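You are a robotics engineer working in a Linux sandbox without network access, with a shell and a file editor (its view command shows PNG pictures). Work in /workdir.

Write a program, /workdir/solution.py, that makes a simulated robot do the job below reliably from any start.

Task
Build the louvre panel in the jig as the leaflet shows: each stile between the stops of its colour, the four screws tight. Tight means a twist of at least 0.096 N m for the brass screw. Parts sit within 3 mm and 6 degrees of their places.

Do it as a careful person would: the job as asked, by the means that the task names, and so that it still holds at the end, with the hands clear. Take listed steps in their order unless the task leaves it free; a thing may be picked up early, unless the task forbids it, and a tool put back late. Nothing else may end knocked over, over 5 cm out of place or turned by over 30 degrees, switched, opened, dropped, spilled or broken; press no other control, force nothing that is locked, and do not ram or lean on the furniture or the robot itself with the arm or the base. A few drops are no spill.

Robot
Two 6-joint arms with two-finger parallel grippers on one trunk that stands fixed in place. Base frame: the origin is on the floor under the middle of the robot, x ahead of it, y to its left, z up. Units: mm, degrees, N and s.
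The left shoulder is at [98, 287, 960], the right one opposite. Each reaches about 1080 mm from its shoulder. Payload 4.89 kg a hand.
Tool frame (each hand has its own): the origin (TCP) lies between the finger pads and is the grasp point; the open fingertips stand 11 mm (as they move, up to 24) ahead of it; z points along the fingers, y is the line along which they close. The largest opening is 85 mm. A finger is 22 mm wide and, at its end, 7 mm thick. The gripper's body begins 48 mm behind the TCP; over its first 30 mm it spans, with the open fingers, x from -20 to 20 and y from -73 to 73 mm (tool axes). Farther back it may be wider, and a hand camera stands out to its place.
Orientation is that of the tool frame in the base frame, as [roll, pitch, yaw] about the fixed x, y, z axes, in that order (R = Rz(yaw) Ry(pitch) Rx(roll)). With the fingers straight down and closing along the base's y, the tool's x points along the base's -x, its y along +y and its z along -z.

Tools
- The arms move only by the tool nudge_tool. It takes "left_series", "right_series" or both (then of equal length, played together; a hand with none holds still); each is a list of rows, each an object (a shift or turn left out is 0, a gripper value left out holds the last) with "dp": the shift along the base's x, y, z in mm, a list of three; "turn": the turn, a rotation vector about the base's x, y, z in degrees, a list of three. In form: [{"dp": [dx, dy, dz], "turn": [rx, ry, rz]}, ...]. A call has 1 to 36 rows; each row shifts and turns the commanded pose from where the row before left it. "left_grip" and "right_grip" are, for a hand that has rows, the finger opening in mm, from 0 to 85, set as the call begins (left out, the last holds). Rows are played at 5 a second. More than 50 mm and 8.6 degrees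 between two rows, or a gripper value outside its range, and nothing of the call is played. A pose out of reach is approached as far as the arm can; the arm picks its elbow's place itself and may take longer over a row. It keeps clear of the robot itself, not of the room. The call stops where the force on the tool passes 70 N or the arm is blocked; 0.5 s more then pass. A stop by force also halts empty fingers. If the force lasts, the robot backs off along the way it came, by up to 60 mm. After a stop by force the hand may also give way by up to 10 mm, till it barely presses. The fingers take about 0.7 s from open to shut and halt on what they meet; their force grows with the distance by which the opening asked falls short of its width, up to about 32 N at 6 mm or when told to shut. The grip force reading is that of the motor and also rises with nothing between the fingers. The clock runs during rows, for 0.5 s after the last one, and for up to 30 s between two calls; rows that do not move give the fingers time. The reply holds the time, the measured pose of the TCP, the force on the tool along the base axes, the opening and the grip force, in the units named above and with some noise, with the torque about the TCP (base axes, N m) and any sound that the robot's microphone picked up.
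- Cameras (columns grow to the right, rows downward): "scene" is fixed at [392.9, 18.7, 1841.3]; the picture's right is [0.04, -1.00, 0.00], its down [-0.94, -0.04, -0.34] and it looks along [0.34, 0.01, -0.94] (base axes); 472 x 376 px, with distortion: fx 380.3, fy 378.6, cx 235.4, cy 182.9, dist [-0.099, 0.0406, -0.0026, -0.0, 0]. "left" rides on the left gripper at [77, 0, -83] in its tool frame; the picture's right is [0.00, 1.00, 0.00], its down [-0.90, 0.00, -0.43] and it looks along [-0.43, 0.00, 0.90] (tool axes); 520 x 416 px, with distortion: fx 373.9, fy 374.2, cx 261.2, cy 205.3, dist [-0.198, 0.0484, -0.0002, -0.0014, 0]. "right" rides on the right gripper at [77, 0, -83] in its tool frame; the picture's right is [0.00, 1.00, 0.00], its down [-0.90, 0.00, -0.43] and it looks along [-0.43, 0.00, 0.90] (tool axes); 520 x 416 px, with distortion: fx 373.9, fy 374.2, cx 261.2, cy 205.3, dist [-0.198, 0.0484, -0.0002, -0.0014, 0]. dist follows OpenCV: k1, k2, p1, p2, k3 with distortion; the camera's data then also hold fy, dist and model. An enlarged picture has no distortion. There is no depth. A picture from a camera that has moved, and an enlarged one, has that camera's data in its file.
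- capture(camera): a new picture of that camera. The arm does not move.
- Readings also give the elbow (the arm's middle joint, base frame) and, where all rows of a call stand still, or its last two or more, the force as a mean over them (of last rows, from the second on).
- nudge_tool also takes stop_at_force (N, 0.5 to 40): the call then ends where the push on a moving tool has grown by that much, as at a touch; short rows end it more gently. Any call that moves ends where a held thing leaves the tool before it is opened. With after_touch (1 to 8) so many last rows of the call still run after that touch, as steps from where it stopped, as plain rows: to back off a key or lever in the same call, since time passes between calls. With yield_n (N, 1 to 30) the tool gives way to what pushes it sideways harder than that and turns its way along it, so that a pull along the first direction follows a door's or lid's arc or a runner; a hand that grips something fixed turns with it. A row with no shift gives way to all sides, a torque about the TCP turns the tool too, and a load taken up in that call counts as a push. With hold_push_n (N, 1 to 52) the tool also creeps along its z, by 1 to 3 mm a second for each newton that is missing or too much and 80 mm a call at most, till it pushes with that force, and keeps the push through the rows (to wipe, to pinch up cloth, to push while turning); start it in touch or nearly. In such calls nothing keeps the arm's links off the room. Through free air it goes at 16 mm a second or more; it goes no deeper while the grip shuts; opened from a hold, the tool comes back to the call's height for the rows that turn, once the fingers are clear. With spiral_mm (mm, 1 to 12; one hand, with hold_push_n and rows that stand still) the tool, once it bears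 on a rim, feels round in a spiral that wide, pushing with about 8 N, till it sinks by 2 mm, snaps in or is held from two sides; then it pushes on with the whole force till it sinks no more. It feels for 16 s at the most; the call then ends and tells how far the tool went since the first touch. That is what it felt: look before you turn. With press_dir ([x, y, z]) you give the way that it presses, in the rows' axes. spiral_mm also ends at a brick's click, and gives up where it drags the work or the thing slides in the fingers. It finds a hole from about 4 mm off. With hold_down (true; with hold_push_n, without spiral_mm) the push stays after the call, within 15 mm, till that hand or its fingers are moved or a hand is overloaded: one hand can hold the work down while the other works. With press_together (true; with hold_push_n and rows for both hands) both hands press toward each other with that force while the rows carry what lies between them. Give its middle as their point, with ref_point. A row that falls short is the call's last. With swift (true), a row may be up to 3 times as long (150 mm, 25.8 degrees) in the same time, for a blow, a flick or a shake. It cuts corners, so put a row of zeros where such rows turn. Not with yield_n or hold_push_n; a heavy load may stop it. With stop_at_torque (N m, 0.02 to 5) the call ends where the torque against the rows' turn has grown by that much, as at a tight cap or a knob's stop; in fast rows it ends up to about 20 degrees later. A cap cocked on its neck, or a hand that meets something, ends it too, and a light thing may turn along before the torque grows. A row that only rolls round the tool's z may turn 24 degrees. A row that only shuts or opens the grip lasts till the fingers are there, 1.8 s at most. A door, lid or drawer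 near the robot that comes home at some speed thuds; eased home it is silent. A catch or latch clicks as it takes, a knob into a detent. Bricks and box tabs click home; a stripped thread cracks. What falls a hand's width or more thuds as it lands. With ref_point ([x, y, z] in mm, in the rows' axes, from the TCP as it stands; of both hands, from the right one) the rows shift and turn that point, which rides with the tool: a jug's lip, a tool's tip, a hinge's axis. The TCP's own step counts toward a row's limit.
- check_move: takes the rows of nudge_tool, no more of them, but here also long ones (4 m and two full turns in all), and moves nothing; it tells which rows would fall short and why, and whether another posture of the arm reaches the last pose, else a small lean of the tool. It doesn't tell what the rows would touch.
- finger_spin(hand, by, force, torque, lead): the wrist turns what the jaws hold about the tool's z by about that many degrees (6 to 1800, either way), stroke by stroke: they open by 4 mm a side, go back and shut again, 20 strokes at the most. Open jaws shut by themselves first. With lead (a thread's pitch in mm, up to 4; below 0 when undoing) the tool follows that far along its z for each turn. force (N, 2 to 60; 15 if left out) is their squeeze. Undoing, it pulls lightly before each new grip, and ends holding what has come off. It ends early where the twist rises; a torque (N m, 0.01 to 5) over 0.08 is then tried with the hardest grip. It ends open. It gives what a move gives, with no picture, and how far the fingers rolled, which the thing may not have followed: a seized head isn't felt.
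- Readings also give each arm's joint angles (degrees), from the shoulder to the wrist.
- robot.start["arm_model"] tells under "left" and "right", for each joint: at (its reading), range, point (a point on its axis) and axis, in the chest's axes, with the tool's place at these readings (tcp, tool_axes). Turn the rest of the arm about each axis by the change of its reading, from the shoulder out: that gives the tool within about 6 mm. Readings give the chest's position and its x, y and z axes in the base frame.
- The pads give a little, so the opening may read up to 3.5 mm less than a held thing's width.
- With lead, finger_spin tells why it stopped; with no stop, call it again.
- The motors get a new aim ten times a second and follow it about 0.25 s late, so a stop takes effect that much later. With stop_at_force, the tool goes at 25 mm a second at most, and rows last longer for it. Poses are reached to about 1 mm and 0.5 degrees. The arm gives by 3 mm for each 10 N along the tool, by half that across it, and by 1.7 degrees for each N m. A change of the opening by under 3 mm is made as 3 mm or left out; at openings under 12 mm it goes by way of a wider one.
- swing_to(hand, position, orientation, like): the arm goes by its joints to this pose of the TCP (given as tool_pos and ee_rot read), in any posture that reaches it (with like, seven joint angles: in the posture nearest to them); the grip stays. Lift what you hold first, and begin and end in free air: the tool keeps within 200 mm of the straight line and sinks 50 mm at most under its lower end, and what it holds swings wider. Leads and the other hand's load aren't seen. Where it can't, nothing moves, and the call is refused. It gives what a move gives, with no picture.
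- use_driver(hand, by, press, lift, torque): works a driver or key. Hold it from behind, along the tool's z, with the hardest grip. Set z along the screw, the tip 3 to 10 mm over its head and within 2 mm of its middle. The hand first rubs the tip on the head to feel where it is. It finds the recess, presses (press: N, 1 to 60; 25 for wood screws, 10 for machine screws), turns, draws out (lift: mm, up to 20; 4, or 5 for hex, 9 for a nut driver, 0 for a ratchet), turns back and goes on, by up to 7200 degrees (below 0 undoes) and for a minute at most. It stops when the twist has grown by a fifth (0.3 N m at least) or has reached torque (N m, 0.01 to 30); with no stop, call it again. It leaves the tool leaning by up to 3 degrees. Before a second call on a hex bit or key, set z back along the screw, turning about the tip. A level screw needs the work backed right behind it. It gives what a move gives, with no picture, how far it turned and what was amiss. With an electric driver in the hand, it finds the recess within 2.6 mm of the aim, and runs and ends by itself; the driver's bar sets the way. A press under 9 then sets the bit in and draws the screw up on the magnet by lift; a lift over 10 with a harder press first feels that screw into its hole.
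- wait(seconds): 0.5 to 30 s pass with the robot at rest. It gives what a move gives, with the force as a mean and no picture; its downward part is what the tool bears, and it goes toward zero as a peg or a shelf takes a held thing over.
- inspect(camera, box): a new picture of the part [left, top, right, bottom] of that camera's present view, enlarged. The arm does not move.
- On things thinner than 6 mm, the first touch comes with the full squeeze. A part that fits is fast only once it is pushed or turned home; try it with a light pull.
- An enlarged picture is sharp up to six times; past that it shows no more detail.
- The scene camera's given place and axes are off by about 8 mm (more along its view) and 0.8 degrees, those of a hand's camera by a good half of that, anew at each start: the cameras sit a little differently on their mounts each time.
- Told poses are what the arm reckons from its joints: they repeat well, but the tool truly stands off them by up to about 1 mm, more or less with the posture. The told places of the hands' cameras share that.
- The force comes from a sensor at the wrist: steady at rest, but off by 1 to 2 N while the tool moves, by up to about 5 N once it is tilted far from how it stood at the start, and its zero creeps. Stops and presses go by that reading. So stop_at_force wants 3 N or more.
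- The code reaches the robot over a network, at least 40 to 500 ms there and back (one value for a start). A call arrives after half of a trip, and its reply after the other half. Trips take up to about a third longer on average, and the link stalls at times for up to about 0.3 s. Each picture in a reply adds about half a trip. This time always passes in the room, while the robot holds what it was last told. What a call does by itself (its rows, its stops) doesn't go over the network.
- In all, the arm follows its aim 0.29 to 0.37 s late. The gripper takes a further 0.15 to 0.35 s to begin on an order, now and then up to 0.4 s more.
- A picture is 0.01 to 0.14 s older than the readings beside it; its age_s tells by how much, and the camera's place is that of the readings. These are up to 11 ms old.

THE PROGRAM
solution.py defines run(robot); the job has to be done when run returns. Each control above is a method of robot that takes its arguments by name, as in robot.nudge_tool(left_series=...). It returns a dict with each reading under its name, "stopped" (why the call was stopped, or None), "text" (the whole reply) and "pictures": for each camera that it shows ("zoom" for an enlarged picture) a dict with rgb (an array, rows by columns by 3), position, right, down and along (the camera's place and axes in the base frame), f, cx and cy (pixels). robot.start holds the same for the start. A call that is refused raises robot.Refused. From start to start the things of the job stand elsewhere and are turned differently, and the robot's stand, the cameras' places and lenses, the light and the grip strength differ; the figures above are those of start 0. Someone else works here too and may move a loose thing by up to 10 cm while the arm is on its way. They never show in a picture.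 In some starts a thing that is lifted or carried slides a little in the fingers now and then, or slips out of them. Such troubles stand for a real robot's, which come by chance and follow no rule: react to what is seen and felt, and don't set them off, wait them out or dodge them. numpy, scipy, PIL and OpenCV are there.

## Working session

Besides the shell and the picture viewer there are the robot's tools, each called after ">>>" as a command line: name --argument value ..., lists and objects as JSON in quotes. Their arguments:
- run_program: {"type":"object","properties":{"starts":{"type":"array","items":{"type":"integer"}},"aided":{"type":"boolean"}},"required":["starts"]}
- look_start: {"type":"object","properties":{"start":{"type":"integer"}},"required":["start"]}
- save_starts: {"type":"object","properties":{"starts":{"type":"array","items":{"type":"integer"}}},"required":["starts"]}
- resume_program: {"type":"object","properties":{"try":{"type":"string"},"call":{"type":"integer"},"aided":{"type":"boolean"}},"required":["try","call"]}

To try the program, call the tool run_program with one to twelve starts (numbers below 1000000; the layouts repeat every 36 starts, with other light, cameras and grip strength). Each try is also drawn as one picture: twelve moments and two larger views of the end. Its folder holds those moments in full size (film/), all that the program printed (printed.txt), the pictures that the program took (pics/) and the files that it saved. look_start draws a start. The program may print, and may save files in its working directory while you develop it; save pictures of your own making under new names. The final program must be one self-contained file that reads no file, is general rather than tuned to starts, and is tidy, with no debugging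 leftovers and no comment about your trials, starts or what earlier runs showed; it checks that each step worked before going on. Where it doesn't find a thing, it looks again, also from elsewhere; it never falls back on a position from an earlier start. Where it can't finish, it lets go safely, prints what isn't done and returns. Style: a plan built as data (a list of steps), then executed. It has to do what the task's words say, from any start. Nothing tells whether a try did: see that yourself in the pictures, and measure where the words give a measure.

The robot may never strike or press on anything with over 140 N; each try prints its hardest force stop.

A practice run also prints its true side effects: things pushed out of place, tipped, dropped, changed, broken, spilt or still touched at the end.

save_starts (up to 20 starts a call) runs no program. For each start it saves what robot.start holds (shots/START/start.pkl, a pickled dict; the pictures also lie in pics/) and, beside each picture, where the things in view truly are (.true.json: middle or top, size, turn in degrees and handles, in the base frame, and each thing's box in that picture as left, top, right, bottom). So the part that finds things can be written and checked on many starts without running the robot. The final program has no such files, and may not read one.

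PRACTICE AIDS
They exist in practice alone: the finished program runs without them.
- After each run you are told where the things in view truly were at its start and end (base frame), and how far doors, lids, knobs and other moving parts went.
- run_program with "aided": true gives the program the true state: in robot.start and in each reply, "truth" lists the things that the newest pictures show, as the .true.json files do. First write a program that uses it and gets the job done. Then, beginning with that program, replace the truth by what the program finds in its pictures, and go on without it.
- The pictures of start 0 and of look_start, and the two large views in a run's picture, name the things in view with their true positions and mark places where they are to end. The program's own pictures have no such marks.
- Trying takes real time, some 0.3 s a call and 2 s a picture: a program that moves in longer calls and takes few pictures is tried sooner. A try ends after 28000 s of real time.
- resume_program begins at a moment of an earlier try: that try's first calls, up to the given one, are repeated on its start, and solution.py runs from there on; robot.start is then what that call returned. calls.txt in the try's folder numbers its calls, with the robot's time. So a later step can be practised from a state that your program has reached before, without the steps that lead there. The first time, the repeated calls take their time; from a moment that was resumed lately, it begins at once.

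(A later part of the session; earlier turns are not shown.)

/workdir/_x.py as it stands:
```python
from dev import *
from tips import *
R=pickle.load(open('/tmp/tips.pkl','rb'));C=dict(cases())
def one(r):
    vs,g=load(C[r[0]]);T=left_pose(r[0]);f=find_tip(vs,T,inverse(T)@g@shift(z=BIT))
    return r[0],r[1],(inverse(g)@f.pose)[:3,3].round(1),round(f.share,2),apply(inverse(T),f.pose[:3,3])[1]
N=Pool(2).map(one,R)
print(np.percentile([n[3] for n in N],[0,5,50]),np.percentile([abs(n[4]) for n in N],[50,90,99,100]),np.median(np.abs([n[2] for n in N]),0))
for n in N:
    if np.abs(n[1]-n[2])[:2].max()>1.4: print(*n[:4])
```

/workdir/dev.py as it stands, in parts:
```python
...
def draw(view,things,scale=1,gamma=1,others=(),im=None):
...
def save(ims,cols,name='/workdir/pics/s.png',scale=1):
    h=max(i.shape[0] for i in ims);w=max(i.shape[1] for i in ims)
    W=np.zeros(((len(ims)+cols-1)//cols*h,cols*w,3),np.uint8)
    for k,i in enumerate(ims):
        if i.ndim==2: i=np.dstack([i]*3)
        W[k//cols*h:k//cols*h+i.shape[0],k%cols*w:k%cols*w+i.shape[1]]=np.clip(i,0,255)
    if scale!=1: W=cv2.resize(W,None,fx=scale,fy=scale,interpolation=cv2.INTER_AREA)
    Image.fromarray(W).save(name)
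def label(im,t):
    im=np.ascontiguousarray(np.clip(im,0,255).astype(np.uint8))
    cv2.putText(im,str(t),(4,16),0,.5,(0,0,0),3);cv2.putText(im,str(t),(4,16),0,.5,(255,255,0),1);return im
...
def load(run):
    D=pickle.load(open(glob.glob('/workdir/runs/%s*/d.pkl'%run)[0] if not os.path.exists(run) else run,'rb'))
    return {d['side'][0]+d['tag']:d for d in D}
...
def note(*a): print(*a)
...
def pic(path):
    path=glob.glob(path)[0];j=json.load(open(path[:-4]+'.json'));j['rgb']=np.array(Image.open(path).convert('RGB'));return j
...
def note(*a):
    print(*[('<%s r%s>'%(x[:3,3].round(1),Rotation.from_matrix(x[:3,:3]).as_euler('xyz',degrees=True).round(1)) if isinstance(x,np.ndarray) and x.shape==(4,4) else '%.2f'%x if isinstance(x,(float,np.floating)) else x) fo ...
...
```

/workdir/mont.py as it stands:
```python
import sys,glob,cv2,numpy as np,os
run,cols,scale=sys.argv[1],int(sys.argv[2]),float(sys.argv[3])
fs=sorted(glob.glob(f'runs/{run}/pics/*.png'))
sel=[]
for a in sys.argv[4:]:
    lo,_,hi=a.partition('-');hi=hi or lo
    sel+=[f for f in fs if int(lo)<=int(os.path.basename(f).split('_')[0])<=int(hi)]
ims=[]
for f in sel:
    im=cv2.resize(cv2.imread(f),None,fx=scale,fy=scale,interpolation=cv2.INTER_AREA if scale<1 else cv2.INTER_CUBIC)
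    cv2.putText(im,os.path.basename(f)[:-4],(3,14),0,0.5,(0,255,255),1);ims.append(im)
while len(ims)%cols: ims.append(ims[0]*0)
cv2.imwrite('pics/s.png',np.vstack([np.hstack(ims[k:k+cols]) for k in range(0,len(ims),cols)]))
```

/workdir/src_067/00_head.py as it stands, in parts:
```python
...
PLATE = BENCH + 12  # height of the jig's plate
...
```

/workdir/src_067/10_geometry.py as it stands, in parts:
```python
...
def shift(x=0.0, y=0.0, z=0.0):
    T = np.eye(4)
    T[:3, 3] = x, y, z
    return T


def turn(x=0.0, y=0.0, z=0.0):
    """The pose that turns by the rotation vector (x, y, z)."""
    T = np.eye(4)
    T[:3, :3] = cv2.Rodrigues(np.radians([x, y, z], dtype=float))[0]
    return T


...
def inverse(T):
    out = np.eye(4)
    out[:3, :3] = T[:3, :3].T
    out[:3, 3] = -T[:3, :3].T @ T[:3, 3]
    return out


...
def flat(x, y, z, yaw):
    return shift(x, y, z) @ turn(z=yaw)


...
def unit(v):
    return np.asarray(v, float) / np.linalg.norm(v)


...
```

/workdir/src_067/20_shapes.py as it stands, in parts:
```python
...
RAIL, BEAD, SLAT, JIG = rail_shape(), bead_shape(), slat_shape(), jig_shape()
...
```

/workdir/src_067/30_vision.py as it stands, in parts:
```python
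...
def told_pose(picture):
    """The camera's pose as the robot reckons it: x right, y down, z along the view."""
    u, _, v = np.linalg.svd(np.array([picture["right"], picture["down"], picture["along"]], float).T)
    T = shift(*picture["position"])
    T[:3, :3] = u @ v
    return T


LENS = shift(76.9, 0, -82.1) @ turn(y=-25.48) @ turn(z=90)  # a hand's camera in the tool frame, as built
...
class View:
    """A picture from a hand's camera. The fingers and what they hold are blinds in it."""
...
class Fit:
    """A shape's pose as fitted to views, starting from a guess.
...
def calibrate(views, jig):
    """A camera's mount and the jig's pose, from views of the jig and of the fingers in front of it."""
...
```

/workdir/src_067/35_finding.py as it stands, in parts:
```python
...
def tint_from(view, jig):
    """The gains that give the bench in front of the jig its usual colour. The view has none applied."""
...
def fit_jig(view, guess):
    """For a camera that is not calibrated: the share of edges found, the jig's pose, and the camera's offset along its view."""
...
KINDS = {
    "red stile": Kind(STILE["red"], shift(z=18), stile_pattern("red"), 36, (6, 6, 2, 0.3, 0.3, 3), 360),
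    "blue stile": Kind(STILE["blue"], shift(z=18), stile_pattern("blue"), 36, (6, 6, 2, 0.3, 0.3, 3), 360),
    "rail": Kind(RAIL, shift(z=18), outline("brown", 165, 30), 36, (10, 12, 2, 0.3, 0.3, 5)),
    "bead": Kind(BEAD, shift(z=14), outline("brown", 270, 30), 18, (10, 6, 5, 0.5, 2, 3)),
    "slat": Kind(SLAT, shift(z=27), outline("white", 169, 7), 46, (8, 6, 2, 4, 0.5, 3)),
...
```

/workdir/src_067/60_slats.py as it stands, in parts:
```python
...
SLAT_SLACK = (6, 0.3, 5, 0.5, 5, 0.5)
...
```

View /workdir/pics/s.png

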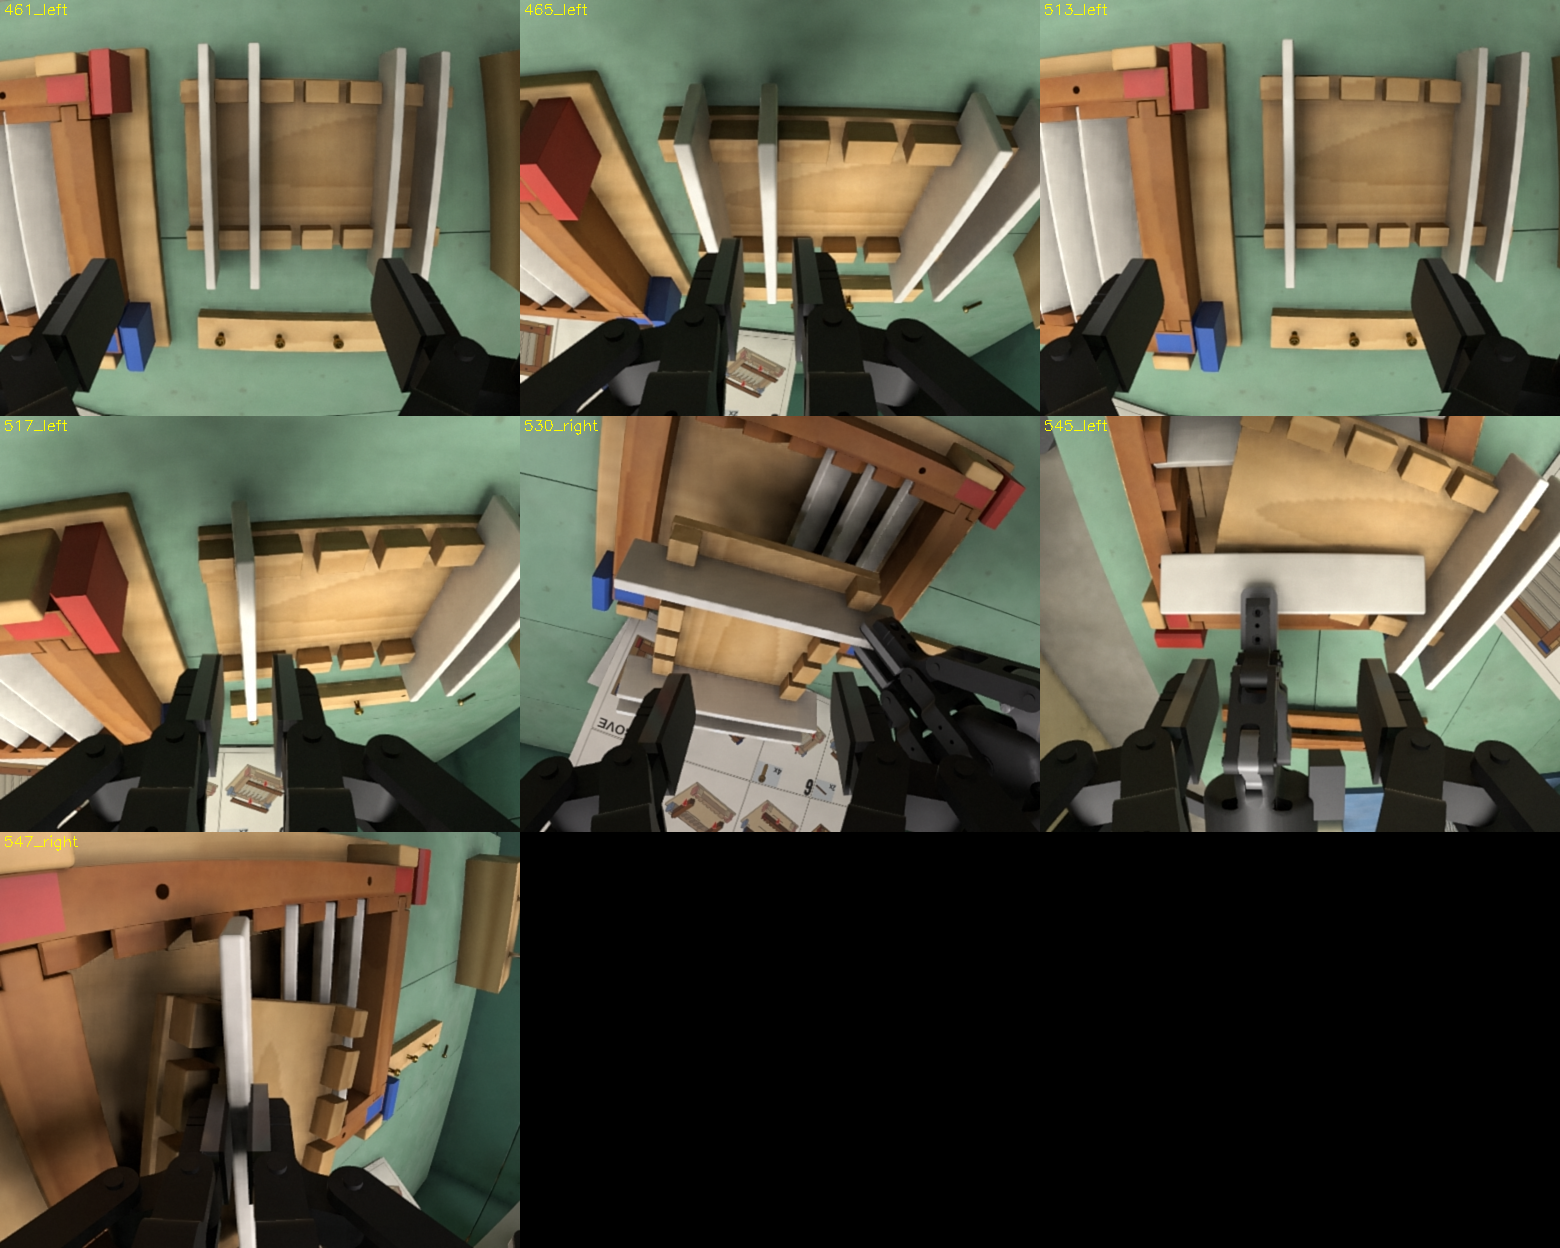

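```bash
cd /workdir && ls runs/067_start1024/pics/*.png | xargs -n1 basename | tr '\n' ' ' | sed 's/.png//g' | cut -c400-1300; echo; ls runs/067_start1028/pics/*.png | xargs -n1 basename | tr '\n' ' ' | sed 's/.png//g'| cut -c400-; echo; grep -n 'note(' src/55* src/60* | cut -c1-190
```

```text
50_left 252_right 266_right 271_left 275_left 287_right 301_left 303_right 319_right 323_left 327_left 339_right 353_left 355_right 369_right 373_left 377_left 389_right 404_left 406_right 415_left 417_right 423_left 425_right 435_left 437_right 445_left 447_right 453_left 455_right 462_left 464_right 472_left 474_right 487_left 489_right 496_left 499_right 507_left 509_right 515_left 517_right 524_left 526_right 535_left 537_right 545_left 547_right 554_left 556_right 570_left 572_right 582_left 584_right 591_left 593_right 601_left 603_right 610_left 612_right 622_left 624_right 631_left 633_right 642_left 644_right 656_left 659_right 667_left 669_right 675_left 677_right 684_left 686_right 694_left 696_right 704_left 707_right 714_left 716_right 722_left 724_right 738_left 740_right 746_left 748_right 755_left 757_right 765_left 767_right 775_left 777_right 786_left 788_right 794_left 

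48_left 250_right 259_left 262_right 271_left 273_right 286_right 290_left 295_left 308_right 313_left 316_left 319_left 322_left 325_left 329_left 332_left 336_left 350_right 364_left 366_right 379_right 383_left 387_left 398_right 410_left 412_right 420_left 422_right 431_left 433_right 442_left 444_right 457_right 461_left 465_left 479_right 498_left 500_right 513_right 517_left 522_left 532_right 546_left 548_right 560_right 564_left 568_left 583_right 587_left 590_left 593_left 596_left 600_left 603_left 606_left 617_right 621_left 624_left 628_left 631_left 634_left 637_left 640_left 644_left 650_right 658_right 664_right 668_left 671_left 674_left 677_left 680_left 683_left 686_left 689_left 692_left 696_left 702_right 706_left 709_left 712_left 715_left 718_left 721_left 724_left 731_right 735_left 738_left 741_left 744_left 747_left 750_left 753_left 759_right 763_left 766_left 769_left 773_left 776_left 779_left 782_left 

src/55_woodwork.py:43:    note("grasp", name, best[0], *(best[1] or ()))  # dev
src/55_woodwork.py:80:    note("gripped", hand.gap, hand.force, np.r_[difference(goal, hand.pose)])  # dev
src/55_woodwork.py:92:    note("weight", name, idle - hand.force[2], np.linalg.norm(twist - hand.torque))  # dev
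src/55_woodwork.py:118:    note("load", hand.gap, fit.share, fit.support, np.r_[difference(view.tool @ hand.load[1], fit.pose)])  # dev
src/55_woodwork.py:143:        note("down", hand.force, hand.torque - idle, np.r_[difference(goal, hand.pose)])  # dev
src/55_woodwork.py:160:    note("set down", hand.held, hand.force, hand.pose @ hand.load[1])  # dev
src/55_woodwork.py:174:    note("taken over", taker.gap, taker.force, taker.torque, np.r_[difference(goal, taker.pose)])  # dev
src/55_woodwork.py:224:    note("PUSH", cost, start, way)  # dev
src/55_woodwork.py:269:    note("TURN", costs.min(), places[costs.argmin()], grasps[costs.argmin()])  # dev
src/55_woodwork.py:341:        note("offset", name, fit.share, fit.spread, difference(world.poses[name], fit.pose)[0])  # dev
src/55_woodwork.py:355:    note("against", hand.force, np.r_[difference(goal, hand.pose)])  # dev
src/55_woodwork.py:398:    note("MISS", name, miss.ravel())  # dev
src/60_slats.py:42:    note("watch", fit.share, fit.support, np.r_[difference(np.eye(4), inverse(guess) @ fit.pose)])  # dev
src/60_slats.py:62:    note("meeting", costs.min(), options[costs.argmin()][0])  # dev
src/60_slats.py:96:    note("sight", np.array([x, z, pitch]))  # dev
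src/60_slats.py:115:        note("slat at", dx, dy, stop, (inverse(seat) @ hand.pose @ hand.load[1]))  # dev
src/60_slats.py:118:        note("slid", left_to_go, hand.force, hand.torque)  # dev
src/60_slats.py:132:    note("pushed", (inverse(push) @ hand.pose)[:3, 3], hand.force)  # dev
src/60_slats.py:144:    note("MISS", name, np.array([fit.share for fit in fits]), miss_of(fit.pose, place, 80).ravel())  # dev
```

```bash
cd /workdir && python3 mont.py 067_start1024 4 0.8 353-355 389-437 487-489 570-572 738-740; cat runs/06[3-6]*/printed.txt | grep weight | awk '{n=$4; w=$(NF-1); t=$NF; c[n]++; s[n]+=w; q[n]+=w*w; if(w>m[n])m[n]=w; if(t>mt[n])mt[n]=t; st[n]+=t} END{for(n in c) print n,c[n],s[n]/c[n],sqrt(q[n]/c[n]-(s[n]/c[n])^2),m[n],"torque",st[n]/c[n],mt[n]}'; cat runs/06[3-6]*/printed.txt | grep 'weight slat' | awk '{print $(NF-1),$NF}' | sort -rn | head -12 | tr '\n' ';'
```

```text
slat 280 0.550929 0.324608 1.91 torque 0.0759643 0.21
driver 44 3.67273 0.28597 4.30 torque 0.0879545 0.18
red 57 1.79754 0.394027 2.65 torque 0.0673684 0.24
rail 99 1.29182 0.371324 2.40 torque 0.0773737 0.25
bead 100 0.7879 0.396921 2.15 torque 0.073 0.21
screw 242 0.515372 0.321446 1.41 torque 0.0824793 0.27
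blue 50 1.7708 0.379804 2.87 torque 0.0806 0.16
1.91 0.09;1.55 0.07;1.51 0.20;1.32 0.15;1.28 0.11;1.26 0.06;1.18 0.08;1.13 0.09;1.11 0.16;1.11 0.11;1.11 0.05;1.10 0.21;
```

View /workdir/pics/s.png

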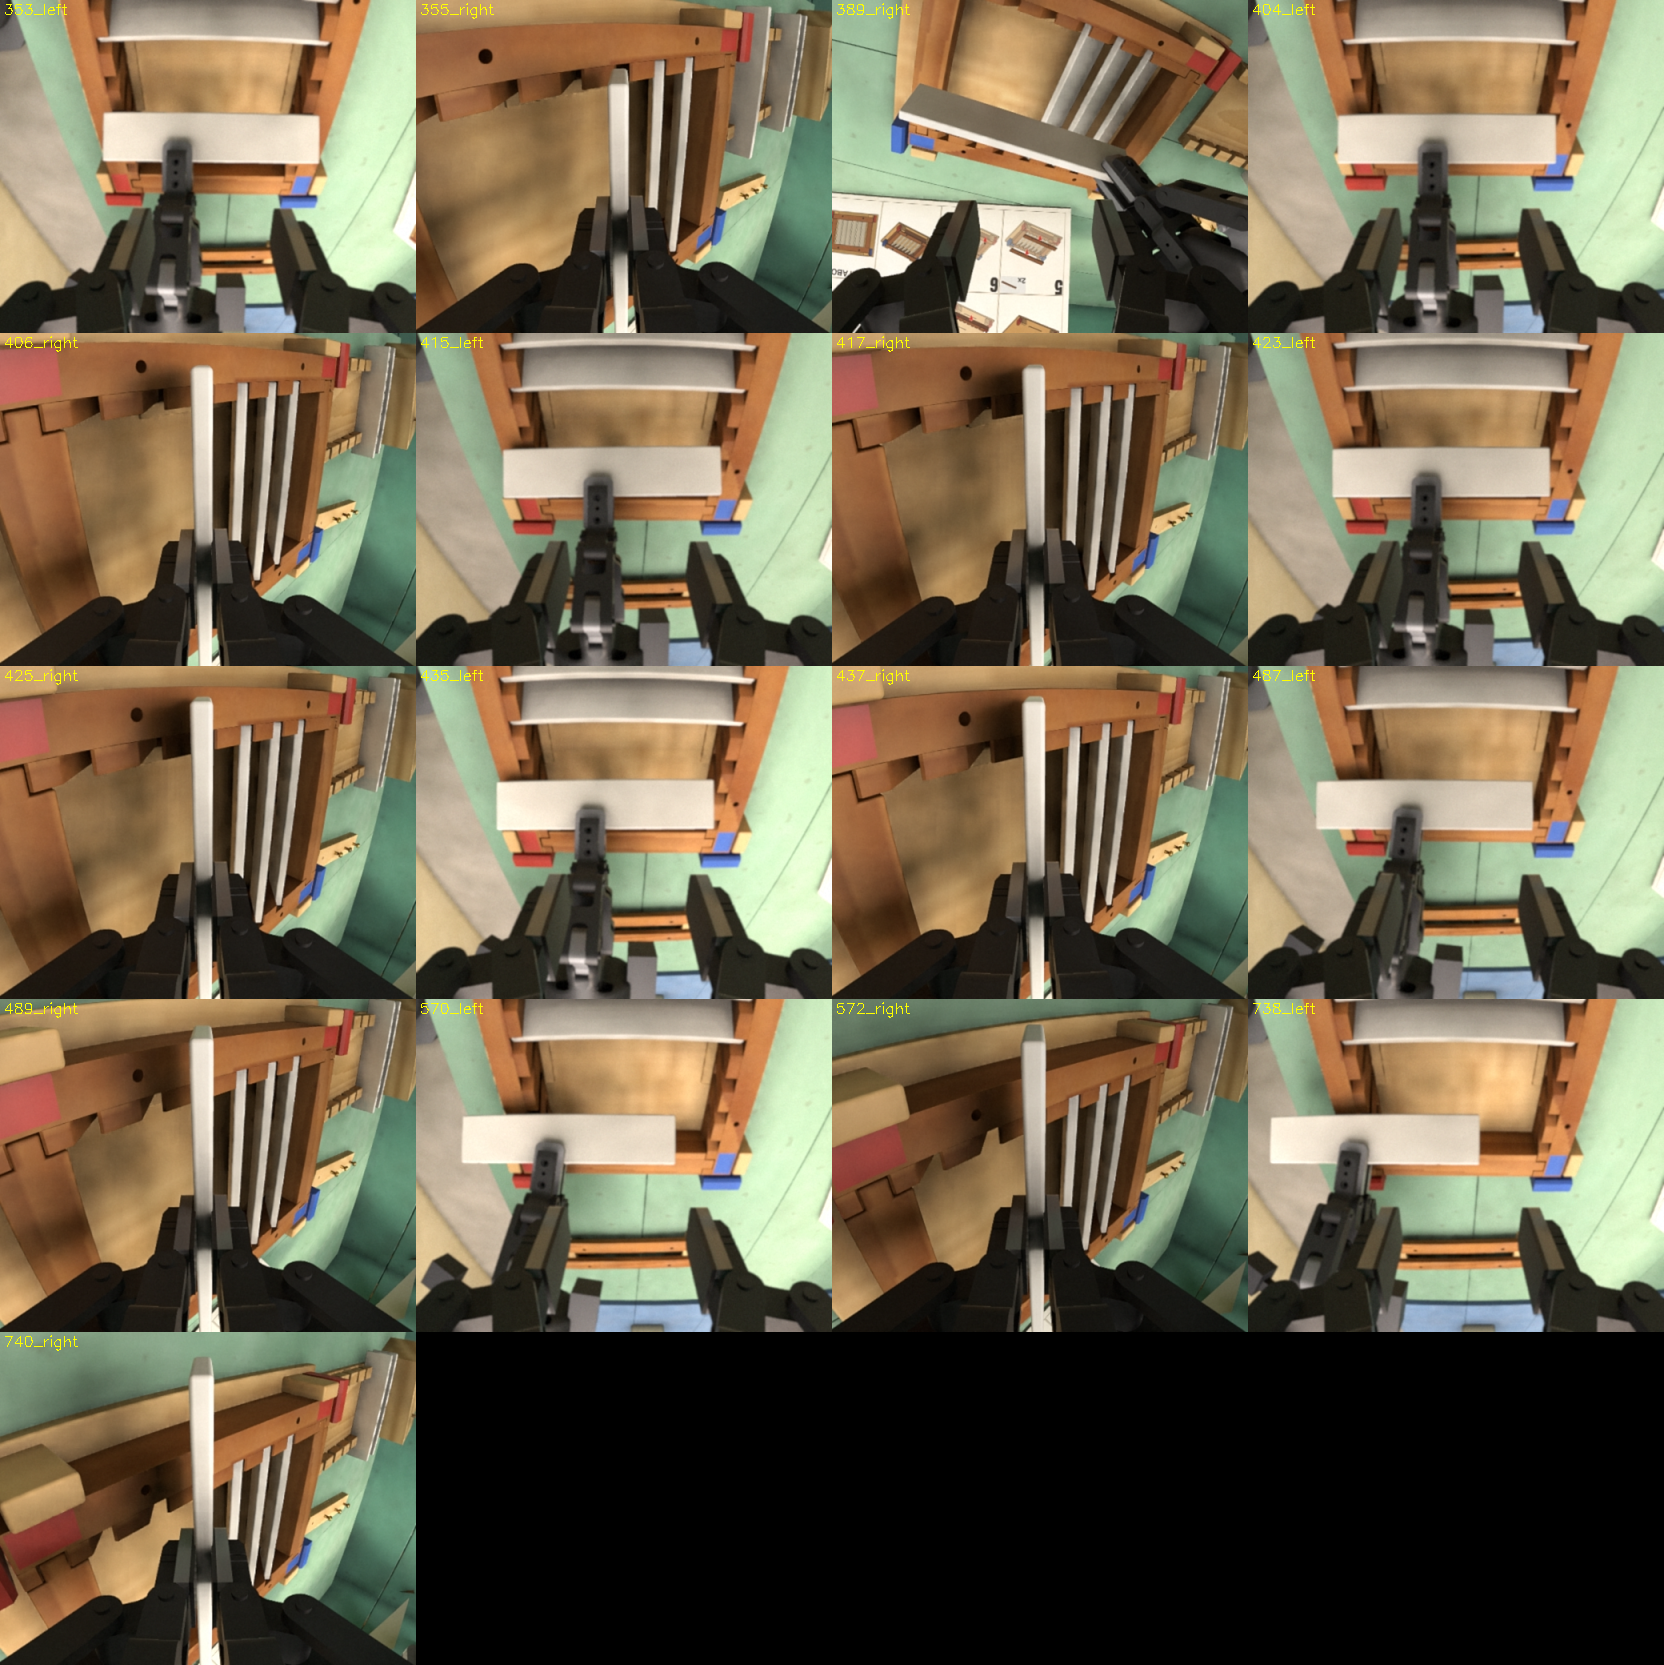

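```bash
cd /workdir && python3 mont.py 067_start1028 4 0.8 564-568 606 637-644 650 689-696 724 753 782
```

```text
(no output)
```

View /workdir/pics/s.png

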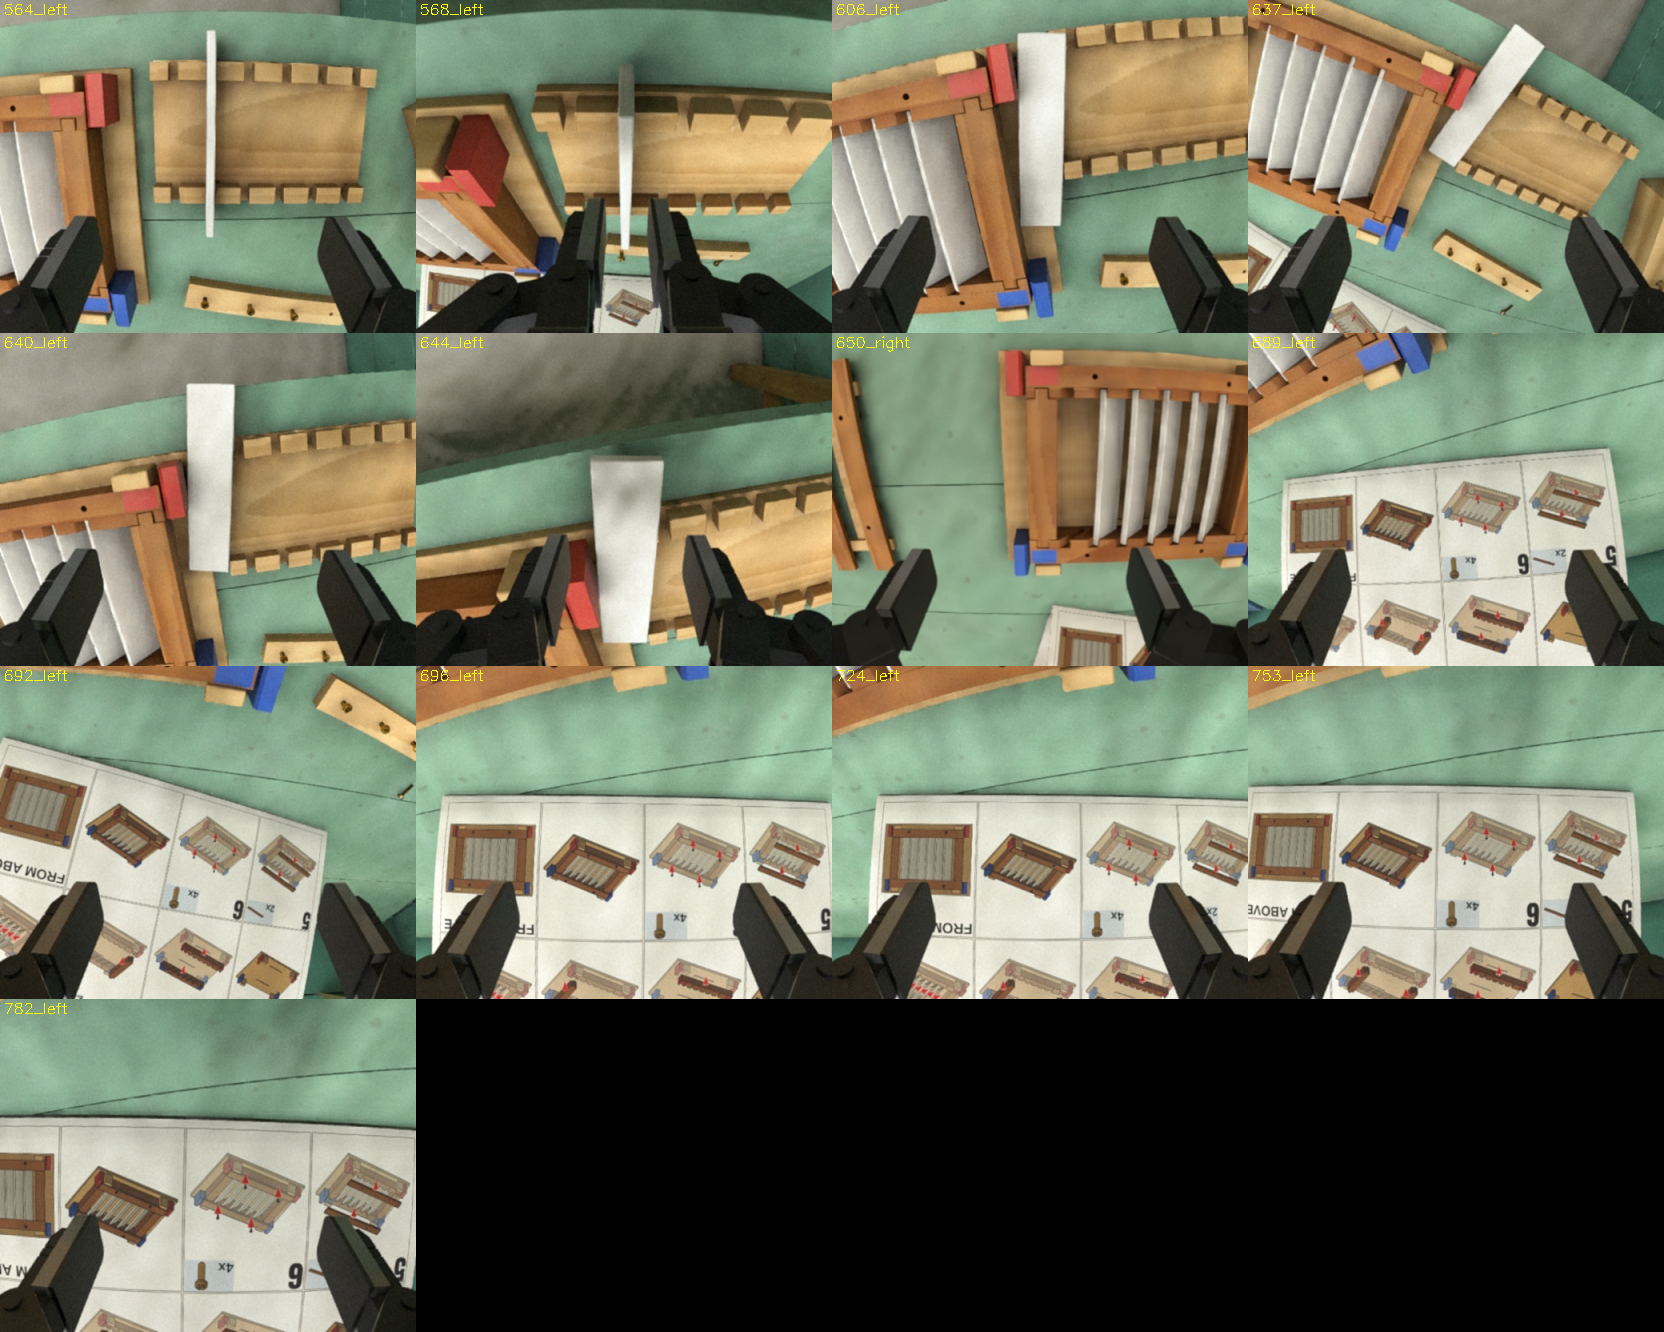

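```bash
cd /workdir
cat x.sh dev.py devlib.py show.py
```

```text
#!/bin/sh
# runs python from stdin with the dev helpers
cd /workdir; (echo "from dev import *"; cat) > /workdir/_x.py; python3 _x.py
import glob,pickle,os,sys,time,json
for f in sorted(glob.glob('/workdir/src/[0-8]*.py')): exec(compile(open(f).read(),f,'exec'))
from PIL import Image
np.set_printoptions(precision=2,suppress=True,linewidth=200)
def draw(view,things,scale=1,gamma=1,others=(),im=None):
    if im is None:
        im=cv2.resize((255*np.clip(view.rgb/255,0,1)**gamma).astype(np.uint8),None,fx=scale,fy=scale,interpolation=cv2.INTER_CUBIC)
    for shape,T in things:
        m,h=shape.pieces(apply(inverse(T),view.pose[:3,3]));m=apply(T,m);h=h@T[:3,:3].T
        if not len(m): continue
        k=view.sees(m,[o for o in others if o[1] is not T],shape)
        for a,b in zip(view.project((m-.5*h)[k]),view.project((m+.5*h)[k])):
            cv2.line(im,tuple(np.round(((a+.5)*scale-.5)*16).astype(int)),tuple(np.round(((b+.5)*scale-.5)*16).astype(int)),(0,255,255),1,cv2.LINE_AA,4)
    return im
def save(ims,cols,name='/workdir/pics/s.png',scale=1):
    h=max(i.shape[0] for i in ims);w=max(i.shape[1] for i in ims)
    W=np.zeros(((len(ims)+cols-1)//cols*h,cols*w,3),np.uint8)
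    for k,i in enumerate(ims):
        if i.ndim==2: i=np.dstack([i]*3)
        W[k//cols*h:k//cols*h+i.shape[0],k%cols*w:k%cols*w+i.shape[1]]=np.clip(i,0,255)
    if scale!=1: W=cv2.resize(W,None,fx=scale,fy=scale,interpolation=cv2.INTER_AREA)
    Image.fromarray(W).save(name)
def label(im,t):
    im=np.ascontiguousarray(np.clip(im,0,255).astype(np.uint8))
    cv2.putText(im,str(t),(4,16),0,.5,(0,0,0),3);cv2.putText(im,str(t),(4,16),0,.5,(255,255,0),1);return im
def edge_offsets(shape,pairs,width=2.5):
    "pairs: (view,T,others). per-edge offset perpendicular to the edge, in the shape's frame"
    A={};
    for v,T,o in pairs:
        t=Trace(v,shape,T,o,6)
        if not len(t.points): continue
        J=slopes(lambda d:t.predict(T@shift(*d)),3);f,w=t.match(np.zeros(len(J)),width)
        for e,j,a,b in zip(t.owners,J,f,w): A.setdefault(e,[]).append((*j,a,b))
    out={}
    for e,r in sorted(A.items()):
        r=np.array(r);J=r[:,:3];d=np.zeros(3)
        for c in(4,2,1,1):
            w=r[:,4]/(1+((r[:,3]-J@d)/c)**2)
            N=J.T@(J*w[:,None])+np.eye(3)*2;d=np.linalg.solve(N,J.T@(w*r[:,3]))
        out[e]=(d,len(r),w.mean())
    return out
def param_fit(build,p0,T0,stations,others=(),iters=4,free=(1,1,1,.01,.01,1),cam=(.5,.5,.5,.08,.08,.08),width=3):
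    "stations: list of lists of views sharing one camera pose"
    names=list(p0);p=np.array([p0[k] for k in names],float);n=len(p);T=T0.copy();ns=len(stations)
    dc=np.zeros((ns,6));base=[[v.pose.copy() for v in st] for st in stations]
    for it in range(iters):
        S=build(**dict(zip(names,p)));E=S.edges
        dE=[(build(**dict(zip(names,p+d*.05))).edges-E)/.05 for d in np.eye(n)]
        rows=[];F=[];W=[]
        for k,st in enumerate(stations):
            for v,b in zip(st,base[k]):
                v.pose=nudged(b,dc[k]);t=Trace(v,S,T,others,8)
                if not len(t.points): continue
                a,bb=E[t.owners,0],E[t.owners,1];fr=(np.sum((t.points-a)*(bb-a),1)/np.sum((bb-a)**2,1))[:,None]
                Jo=slopes(lambda d:t.predict(nudged(T,d)),6);Jc=slopes(lambda d:t.predict(T,nudged(v.pose,d)),6)
                J=np.zeros((len(Jo),n+6+6*ns));J[:,n:n+6]=Jo;J[:,n+6+6*k:n+12+6*k]=Jc
                for i,e in enumerate(dE): J[:,i]=np.sum(Jo[:,:3]*(e[t.owners,0]*(1-fr)+e[t.owners,1]*fr),1)
                f,w=t.match(np.zeros(len(J)),width if it<2 else 1.5);rows.append(J);F.append(f);W.append(w)
        J=np.vstack(rows);F=np.concatenate(F);W=np.concatenate(W);sig=np.r_[np.full(n,2.),free,np.tile(cam,ns)];d=np.zeros(len(sig));cur=np.r_[np.zeros(n+6),dc.ravel()]
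        for c in(3,2,1,1):
            w=W/(1+((F-J@d)/c)**2);N=J.T@(J*w[:,None])+np.diag(sig**-2);d=np.linalg.solve(N,J.T@(w*F)-cur/sig**2)
        p+=d[:n];T=nudged(T,d[n:n+6]);dc+=d[n+6:].reshape(ns,6)
    sd=np.sqrt(np.diag(np.linalg.inv(N)))
    print(' '.join('%s=%.2f(%.2f)'%x for x in zip(names,p,sd)),'| pose',T[:3,3],round(yaw_of(T),2),'res',np.median(abs(F-J@d)).round(2))
    return dict(zip(names,p)),T
def load(run):
    D=pickle.load(open(glob.glob('/workdir/runs/%s*/d.pkl'%run)[0] if not os.path.exists(run) else run,'rb'))
    return {d['side'][0]+d['tag']:d for d in D}
def mkview(d,mount=np.eye(4),tint=(1,1,1)):
    return View(d['pic'],d['gap'],mount,tint)
RUNS={0:'009_start0',**{s:'010_start%d'%s for s in(9,21,22,24,32,33)}}
def setup(s):
    D=load(RUNS[s]);C=pickle.load(open('/workdir/cal.pkl','rb'));V={}
    for h in'rl':
        m,J=C[s,h];t=tint_from(mkview(D[h+'c0'],m),J)
        V.update({k:mkview(d,m,t) for k,d in D.items() if k[0]==h})
    return D,V,C[s,'r'][1]
def kept(path):
    d,k=pickle.load(open(glob.glob(path)[0],'rb'));v=View.__new__(View);v.__dict__.update(d);v.rgb=v.rgb.astype(np.float32);v.smooth=cv2.GaussianBlur(v.rgb,(0,0),.7)
    def sh(x):
        s=Shape.__new__(Shape);s.__dict__.update(x);return s
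    v.blinds=[(sh(a),T) for a,T in v.blinds];v.k=k;return v
def note(*a): print(*a)
def keep(*a,**k): pass
def pic(path):
    path=glob.glob(path)[0];j=json.load(open(path[:-4]+'.json'));j['rgb']=np.array(Image.open(path).convert('RGB'));return j
def ck(path): return pickle.load(open(glob.glob(path)[0],'rb'))
def world_at(path):
    d=ck(path);W={}
    for k,T in d['poses'].items():
        v=d['shapes'][k]
        if isinstance(v,str): s=eval(v)
        else: s=Shape.__new__(Shape);s.__dict__.update(v)
        W[k]=(s,T)
    return W
def note(*a):
    print(*[('<%s r%s>'%(x[:3,3].round(1),Rotation.from_matrix(x[:3,:3]).as_euler('xyz',degrees=True).round(1)) if isinstance(x,np.ndarray) and x.shape==(4,4) else '%.2f'%x if isinstance(x,(float,np.floating)) else x) for x in a])
def views_of(run,ckn,side,a,b,gap=85):
    h=ck('runs/%s/ck_%02d.pkl'%(run,ckn))['hands'][side]
    fs=[f for f in sorted(glob.glob('runs/%s/pics/*_%s.png'%(run,side))) if a<=int(os.path.basename(f).split('_')[0])<=b]
    return [View(pic(f),gap,h['mount'],h['tint']) for f in fs]
def views_of(run,ckn,side,a,b,gap=85):
    "hand pictures between two call numbers (full runs only)"
    h=ck('runs/%s/ck_%02d.pkl'%(run,ckn))['hands'][side]
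    calls=[int(l.split()[0]) for l in open('runs/%s/calls.txt'%run) if 'capture' in l]
    fs=sorted(f for f in glob.glob('runs/%s/pics/*.png'%run) if not os.path.basename(f).startswith('000'))
    fs=fs[-len(calls):]
    return [View(pic(f),gap,h['mount'],h['tint']) for c,f in zip(calls,fs) if a<=c<=b and side in f]
def ray(self, pixel):
    guess = (np.asarray(pixel, float) - self.centre) / self.focal
    for _ in range(20):
        guess = guess + (pixel - self.pixels(np.append(guess, 1.0))) / self.focal
    return unit(self.pose[:3, :3] @ np.append(guess, 1.0))


import pickle,time,traceback,os
np.set_printoptions(precision=2,suppress=True,linewidth=200)
CALLS=[0];CLOCK=[0];LOG=[]
class Spy:
    def __init__(s,r): s._r=r;s.start=r.start;s.Refused=r.Refused;s.truth=r.start.get('truth')
    def __getattr__(s,n):
        f=getattr(s._r,n)
        def g(**k):
            r=f(**k);CALLS[0]+=1;CLOCK[0]=r.get('clock',CLOCK[0])
            if r.get('truth'): s.truth=r['truth']
            if n=='nudge_tool': open('replies.txt','a').write('[%d] %s | %s\n'%(CALLS[0],{a:(len(b) if 'series' in a else b) for a,b in k.items()},str(r.get('text')).replace('\n',' ; ')))
            for key in r:
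                if 'sound' in key or 'heard' in key: note('SOUND',r[key])
            if r.get('stopped') and 'stop_at_force' not in k: note('STOP',n,r['stopped'])
            return r
        return g
SPY=[]
def note(*a):
    if a[0]=='TROUBLE': SPY[0].capture(camera='scene')
    print('[%d %.0f]'%(CALLS[0],CLOCK[0]),*[pp(x) for x in a])
def pp(x):
    if isinstance(x,np.ndarray) and x.shape==(4,4): return '<%s r%s>'%(x[:3,3].round(1),Rotation.from_matrix(x[:3,:3]).as_euler('xyz',degrees=True).round(1))
    if isinstance(x,(float,np.floating)): return '%.2f'%x
    return x
def keep(tag,view,**k):
    v=View.__new__(View);v.__dict__.update(view.__dict__);v.rgb=np.clip(view.rgb,0,255).astype(np.uint8);v.smooth=None
    v.blinds=[(s.__dict__,T) for s,T in view.blinds]
    pickle.dump((v.__dict__,k),open('v%04d_%s_%d.pkl'%(CALLS[0],tag.replace(' ','_'),len(LOG)),'wb'));LOG.append(0)
def named(s):
    for k,v in [*globals().items(),*(('STILE["%s"]'%k,v) for k,v in STILE.items())]:
        if v is s: return k
    return s.__dict__
def unnamed(v):
    if isinstance(v,str): return eval(v)
    s=Shape.__new__(Shape);s.__dict__.update(v);return s
def checkpoint(job,tag):
    d=dict(calls=CALLS[0],poses=job.world.poses,lost=job.world.lost,shapes={k:named(v) for k,v in job.world.shapes.items()},
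        hands={h.side:dict(mount=h.mount,tint=h.tint,aim=h.aim,jig=h.jig,held=h.held,pose=h.pose,gap=h.gap,load=h.load and (named(h.load[0]),h.load[1])) for h in(job.left,job.right)},
        job={k:v for k,v in job.__dict__.items() if k not in('robot','world','left','right')})
    pickle.dump(d,open('ck_%s.pkl'%tag,'wb'))
def restore(job,path):
    d=pickle.load(open(path,'rb'));CALLS[0]=d['calls'];job.world.poses=d['poses'];job.world.lost=d.get('lost',{});job.jig_cleared=True
    for k,v in d['shapes'].items(): job.world.shapes[k]=unnamed(v)
    for h in(job.left,job.right):
        h.__dict__.update(d['hands'][h.side])
        if h.load: h.load=unnamed(h.load[0]),h.load[1]
    job.__dict__.update(d['job'])
def run(robot):
    SPY.append(Spy(robot));shop=Shop(SPY[0]);first=0;t0=time.process_time()
    global LAST
    if RESUMES:
        _,path,first,LAST=min(RESUMES,key=lambda r:abs(r[0]-robot.start['clock']));restore(shop,path);note('resumed',path)
    if RESUME: restore(shop,RESUME[0]);first=RESUME[1]
    try:
        for number,step in list(enumerate(PLAN))[first:LAST]:
            if number in SKIP: continue
            STEP[0]=number;ok=attempt(shop,*step)
            if not ok:
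                note('FAILED',number,step[0])
                if not GO_ON or number<5 or shop.left.held or shop.right.held: break
                shop.world.drop(step[2] if len(step)>2 else '')
            shop.right.rest();checkpoint(shop,'%02d'%(number+1));note('DONE',number,step[0],'tries',shop.tries,'cpu',time.process_time()-t0)
        else: note('ALL DONE')
    except Exception: traceback.print_exc(file=__import__('sys').stdout)
    print(' '*3000)
STEP=[0];DROPS={};RNG=np.random.default_rng(1)
_play=Hand.play
def chaos_play(self,poses,grip=None,**k):
    "dev only: lets the load fall during a travel. DROPS: step -> list of (travel count with load, share of the way)"
    todo=DROPS.get(STEP[0])
    if todo and self.held and not k and sys._getframe(1).f_code.co_name=='travel' and len(poses)>3:
        n,share=todo[0]
        if n>0: todo[0]=(n-1,share)
        else:
            todo.pop(0);c=max(2,int(len(poses)*share));held=self.held
            if c>2: _play(self,poses[:c-2])
            self.held=None;_play(self,poses[c-2:c+1],self.gap+16);note('CHAOS drop',held,self.pose@self.load[1]);_play(self,[self.aim]*2);_play(self,[self.aim]*5,0);self.held=held
            self.mind_load();return True
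    return _play(self,poses,grip,**k)
Hand.play=chaos_play
import sys
RESUMES=();RESUME=None;LAST=99;SKIP=();GO_ON=False
from dev import *
fs=sorted(f for a in sys.argv[3:] for f in glob.glob('runs/'+a))
save([label(kept(f).rgb if f.endswith('pkl') else np.array(Image.open(f).convert('RGB')),os.path.basename(f)[:-4]) for f in fs],int(sys.argv[1]),scale=float(sys.argv[2]))
```

```bash
cd /workdir && cat >> dev.py <<'E'
import types
class PngRun:
    "views rebuilt from the pictures of a final-build run"
    def __init__(s,name,jig):
        s.dir='runs/%s/pics/'%name;c='/tmp/cal_%s.pkl'%name
        s.files={int(os.path.basename(f).split('_')[0]):f for f in glob.glob(s.dir+'*.png')};s.nums=sorted(s.files)[1:]
        s.h={k:types.SimpleNamespace(tint=np.ones(3),mount=np.eye(4),load=None) for k in('left','right')}
        if os.path.exists(c): s.h=pickle.load(open(c,'rb'));return
        first=min(n for n in s.nums if 'left' in s.files[n]);k=s.nums.index(first)
        for side,ns in(('right',s.nums[k-5:k]),('left',s.nums[k:k+5])):
            P=[s.view(n,g) for n,g in zip(ns,(85,35,55,20,45))];h=s.h[side]
            _,J,along=fit_jig(P[0],flat(*jig,PLATE,0))
            for v in P: v.pose=v.told@shift(z=along)
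            h.mount,h.jig,q=calibrate(P,J);h.tint=tint_from(P[0],h.jig);print(side,q,h.jig[:3,3])
        pickle.dump(s.h,open(c,'wb'))
    def view(s,n,gap=85):
        p=pic(s.files[n]);h=s.h['left' if 'left' in s.files[n] else 'right'];h.gap=gap;h.pose=told_pose(p)@inverse(LENS)
        return View(p,h)
E
./x.sh <<'E'
R=PngRun('067_start1026',(778,0))
for a,b,T in((461,465,flat(743,243,767,-1)),(513,517,flat(742,211,767,-1))):
    v,w=R.view(a),R.view(b,17)
    note('tool',w.tool)
    f=Fit(SLAT,T,[v],KINDS['slat'].slack);note(f.pose,f.share,f.support)
    g=Fit(SLAT,f.pose,[w],(1.5,2,1,1,.3,1));note(g.pose,g.share,g.support)
    g=Fit(SLAT,T,[v,w],(4,4,2,4,.3,2));note('both',g.pose,g.share,g.support)
import re
rows=[]
for f in sorted(glob.glob('runs/06[3-6]*/v*hover_slat*')):
    T=pickle.load(open(f,'rb'))[1]['T']
    if T[2,2]>.9: rows.append((T[2,3],np.degrees(np.arcsin(T[2,1])),np.degrees(np.arcsin(T[2,0]))))
rows=np.array(rows);print(len(rows));print(np.percentile(rows,[0,1,5,25,50,75,95,99,100],axis=0).T)
E
```

```text
right 0.9296296296296296 [778.29  -0.05 752.  ]
left 0.9092055485498108 [778.78   0.39 752.  ]
tool <[668.5 245.1 842.9] r[-179.3   29.9 -180. ]>
<[743.5 243.4 766.3] r[-0.3  0.  -0.6]> 1.00 1.00
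<[743.8 243.3 766.6] r[-0.1  0.1 -0.7]> 0.93 0.87
both <[742.7 243.4 767.8] r[-0.2  0.  -0.6]> 0.96 0.48
tool <[668.2 207.2 841.2] r[173.3  29.9 176.1]>
<[743.2 211.2 766.1] r[-0.7  0.  -0.5]> 1.00 1.00
<[743.8 211.3 766.5] r[ 0.1  0.  -0.3]> 0.91 0.83
both <[743.5 211.2 766.9] r[-0.4  0.  -0.4]> 0.94 0.88
294
[[765.48 765.8  766.14 766.49 766.76 766.97 767.5  772.66 778.82]
 [-15.4   -2.39  -1.09  -0.49  -0.11   0.24   1.04   3.98   5.9 ]
 [ -7.13  -0.13  -0.09  -0.03  -0.01   0.02   0.05   0.17   7.12]]
```

```bash
cd /workdir && ./x.sh <<'E'
R=PngRun('067_start1024',(778,50))
ims=[]
for n in (339,389,353,404,415,423):
    v=R.view(n,50);left='left' in R.files[n]
    c=v.told[:3,3]+v.told[:3,:3]@unit([0,-.08,1])*(230 if left else 210)
    note(n,c,v.tool)
    if left:
        T=shift(*c)@turn(x=45);f=Fit(SLAT,T,[v],SLAT_SLACK);note(f.pose,f.share,f.support)
        ims.append(label(draw(v,[(SLAT,f.pose)],2)[200:500,100:900],n))
    else: ims.append(label(draw(v,[],2)[150:550,0:800],n))
save(ims,2)
E
grep -h 'watch' runs/06[56]*/printed.txt | awk '{s=$5; if(s<0.6)a++; else b++} END{print a,b}'; grep -h 'sight' runs/06[3-6]*/printed.txt | sed 's/.*sight *\[ *//' | awk '{x=$1<0?-$1:$1; h[int(x)]++} END{for(k in h) print k,h[k]}' | sort -n | tr '\n' ';'
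```

```text
right 0.9278074866310161 [778.18  49.25 752.  ]
left 0.8853092783505154 [777.79  49.51 752.  ]
339 [756.99  27.76 878.37] <[722.9  15.9 986.6] r[-179.8   19.4 -160.1]>
389 [757.33  28.46 876.65] <[723.6  16.7 985. ] r[-179.7   19.2 -159.9]>
353 [776.89  17.29 819.32] <[777.2  67.3 942.4] r[-179.7   19.9   90.5]>
<[777.1  18.9 817.7] r[45.  0. -0.]> 0.89 0.51
404 [777.67 -14.6  817.78] <[777.4  34.6 941.2] r[179.9  19.5  90. ]>
<[779.9 -13.6 816.8] r[45.   0.1  0. ]> 0.83 0.34
415 [777.28  -6.17 809.25] <[777.   43.  932.7] r[179.9  19.5  90. ]>
<[779.7  -5.1 808.2] r[45.   0.7  0.6]> 0.77 0.13
423 [776.57  -6.75 809.23] <[776.3  42.4 932.7] r[179.9  19.5  90. ]>
<[779.9  -5.9 808.3] r[45.   0.3  0.2]> 0.79 0.30
14 309
0 513;1 31;2 1;
```

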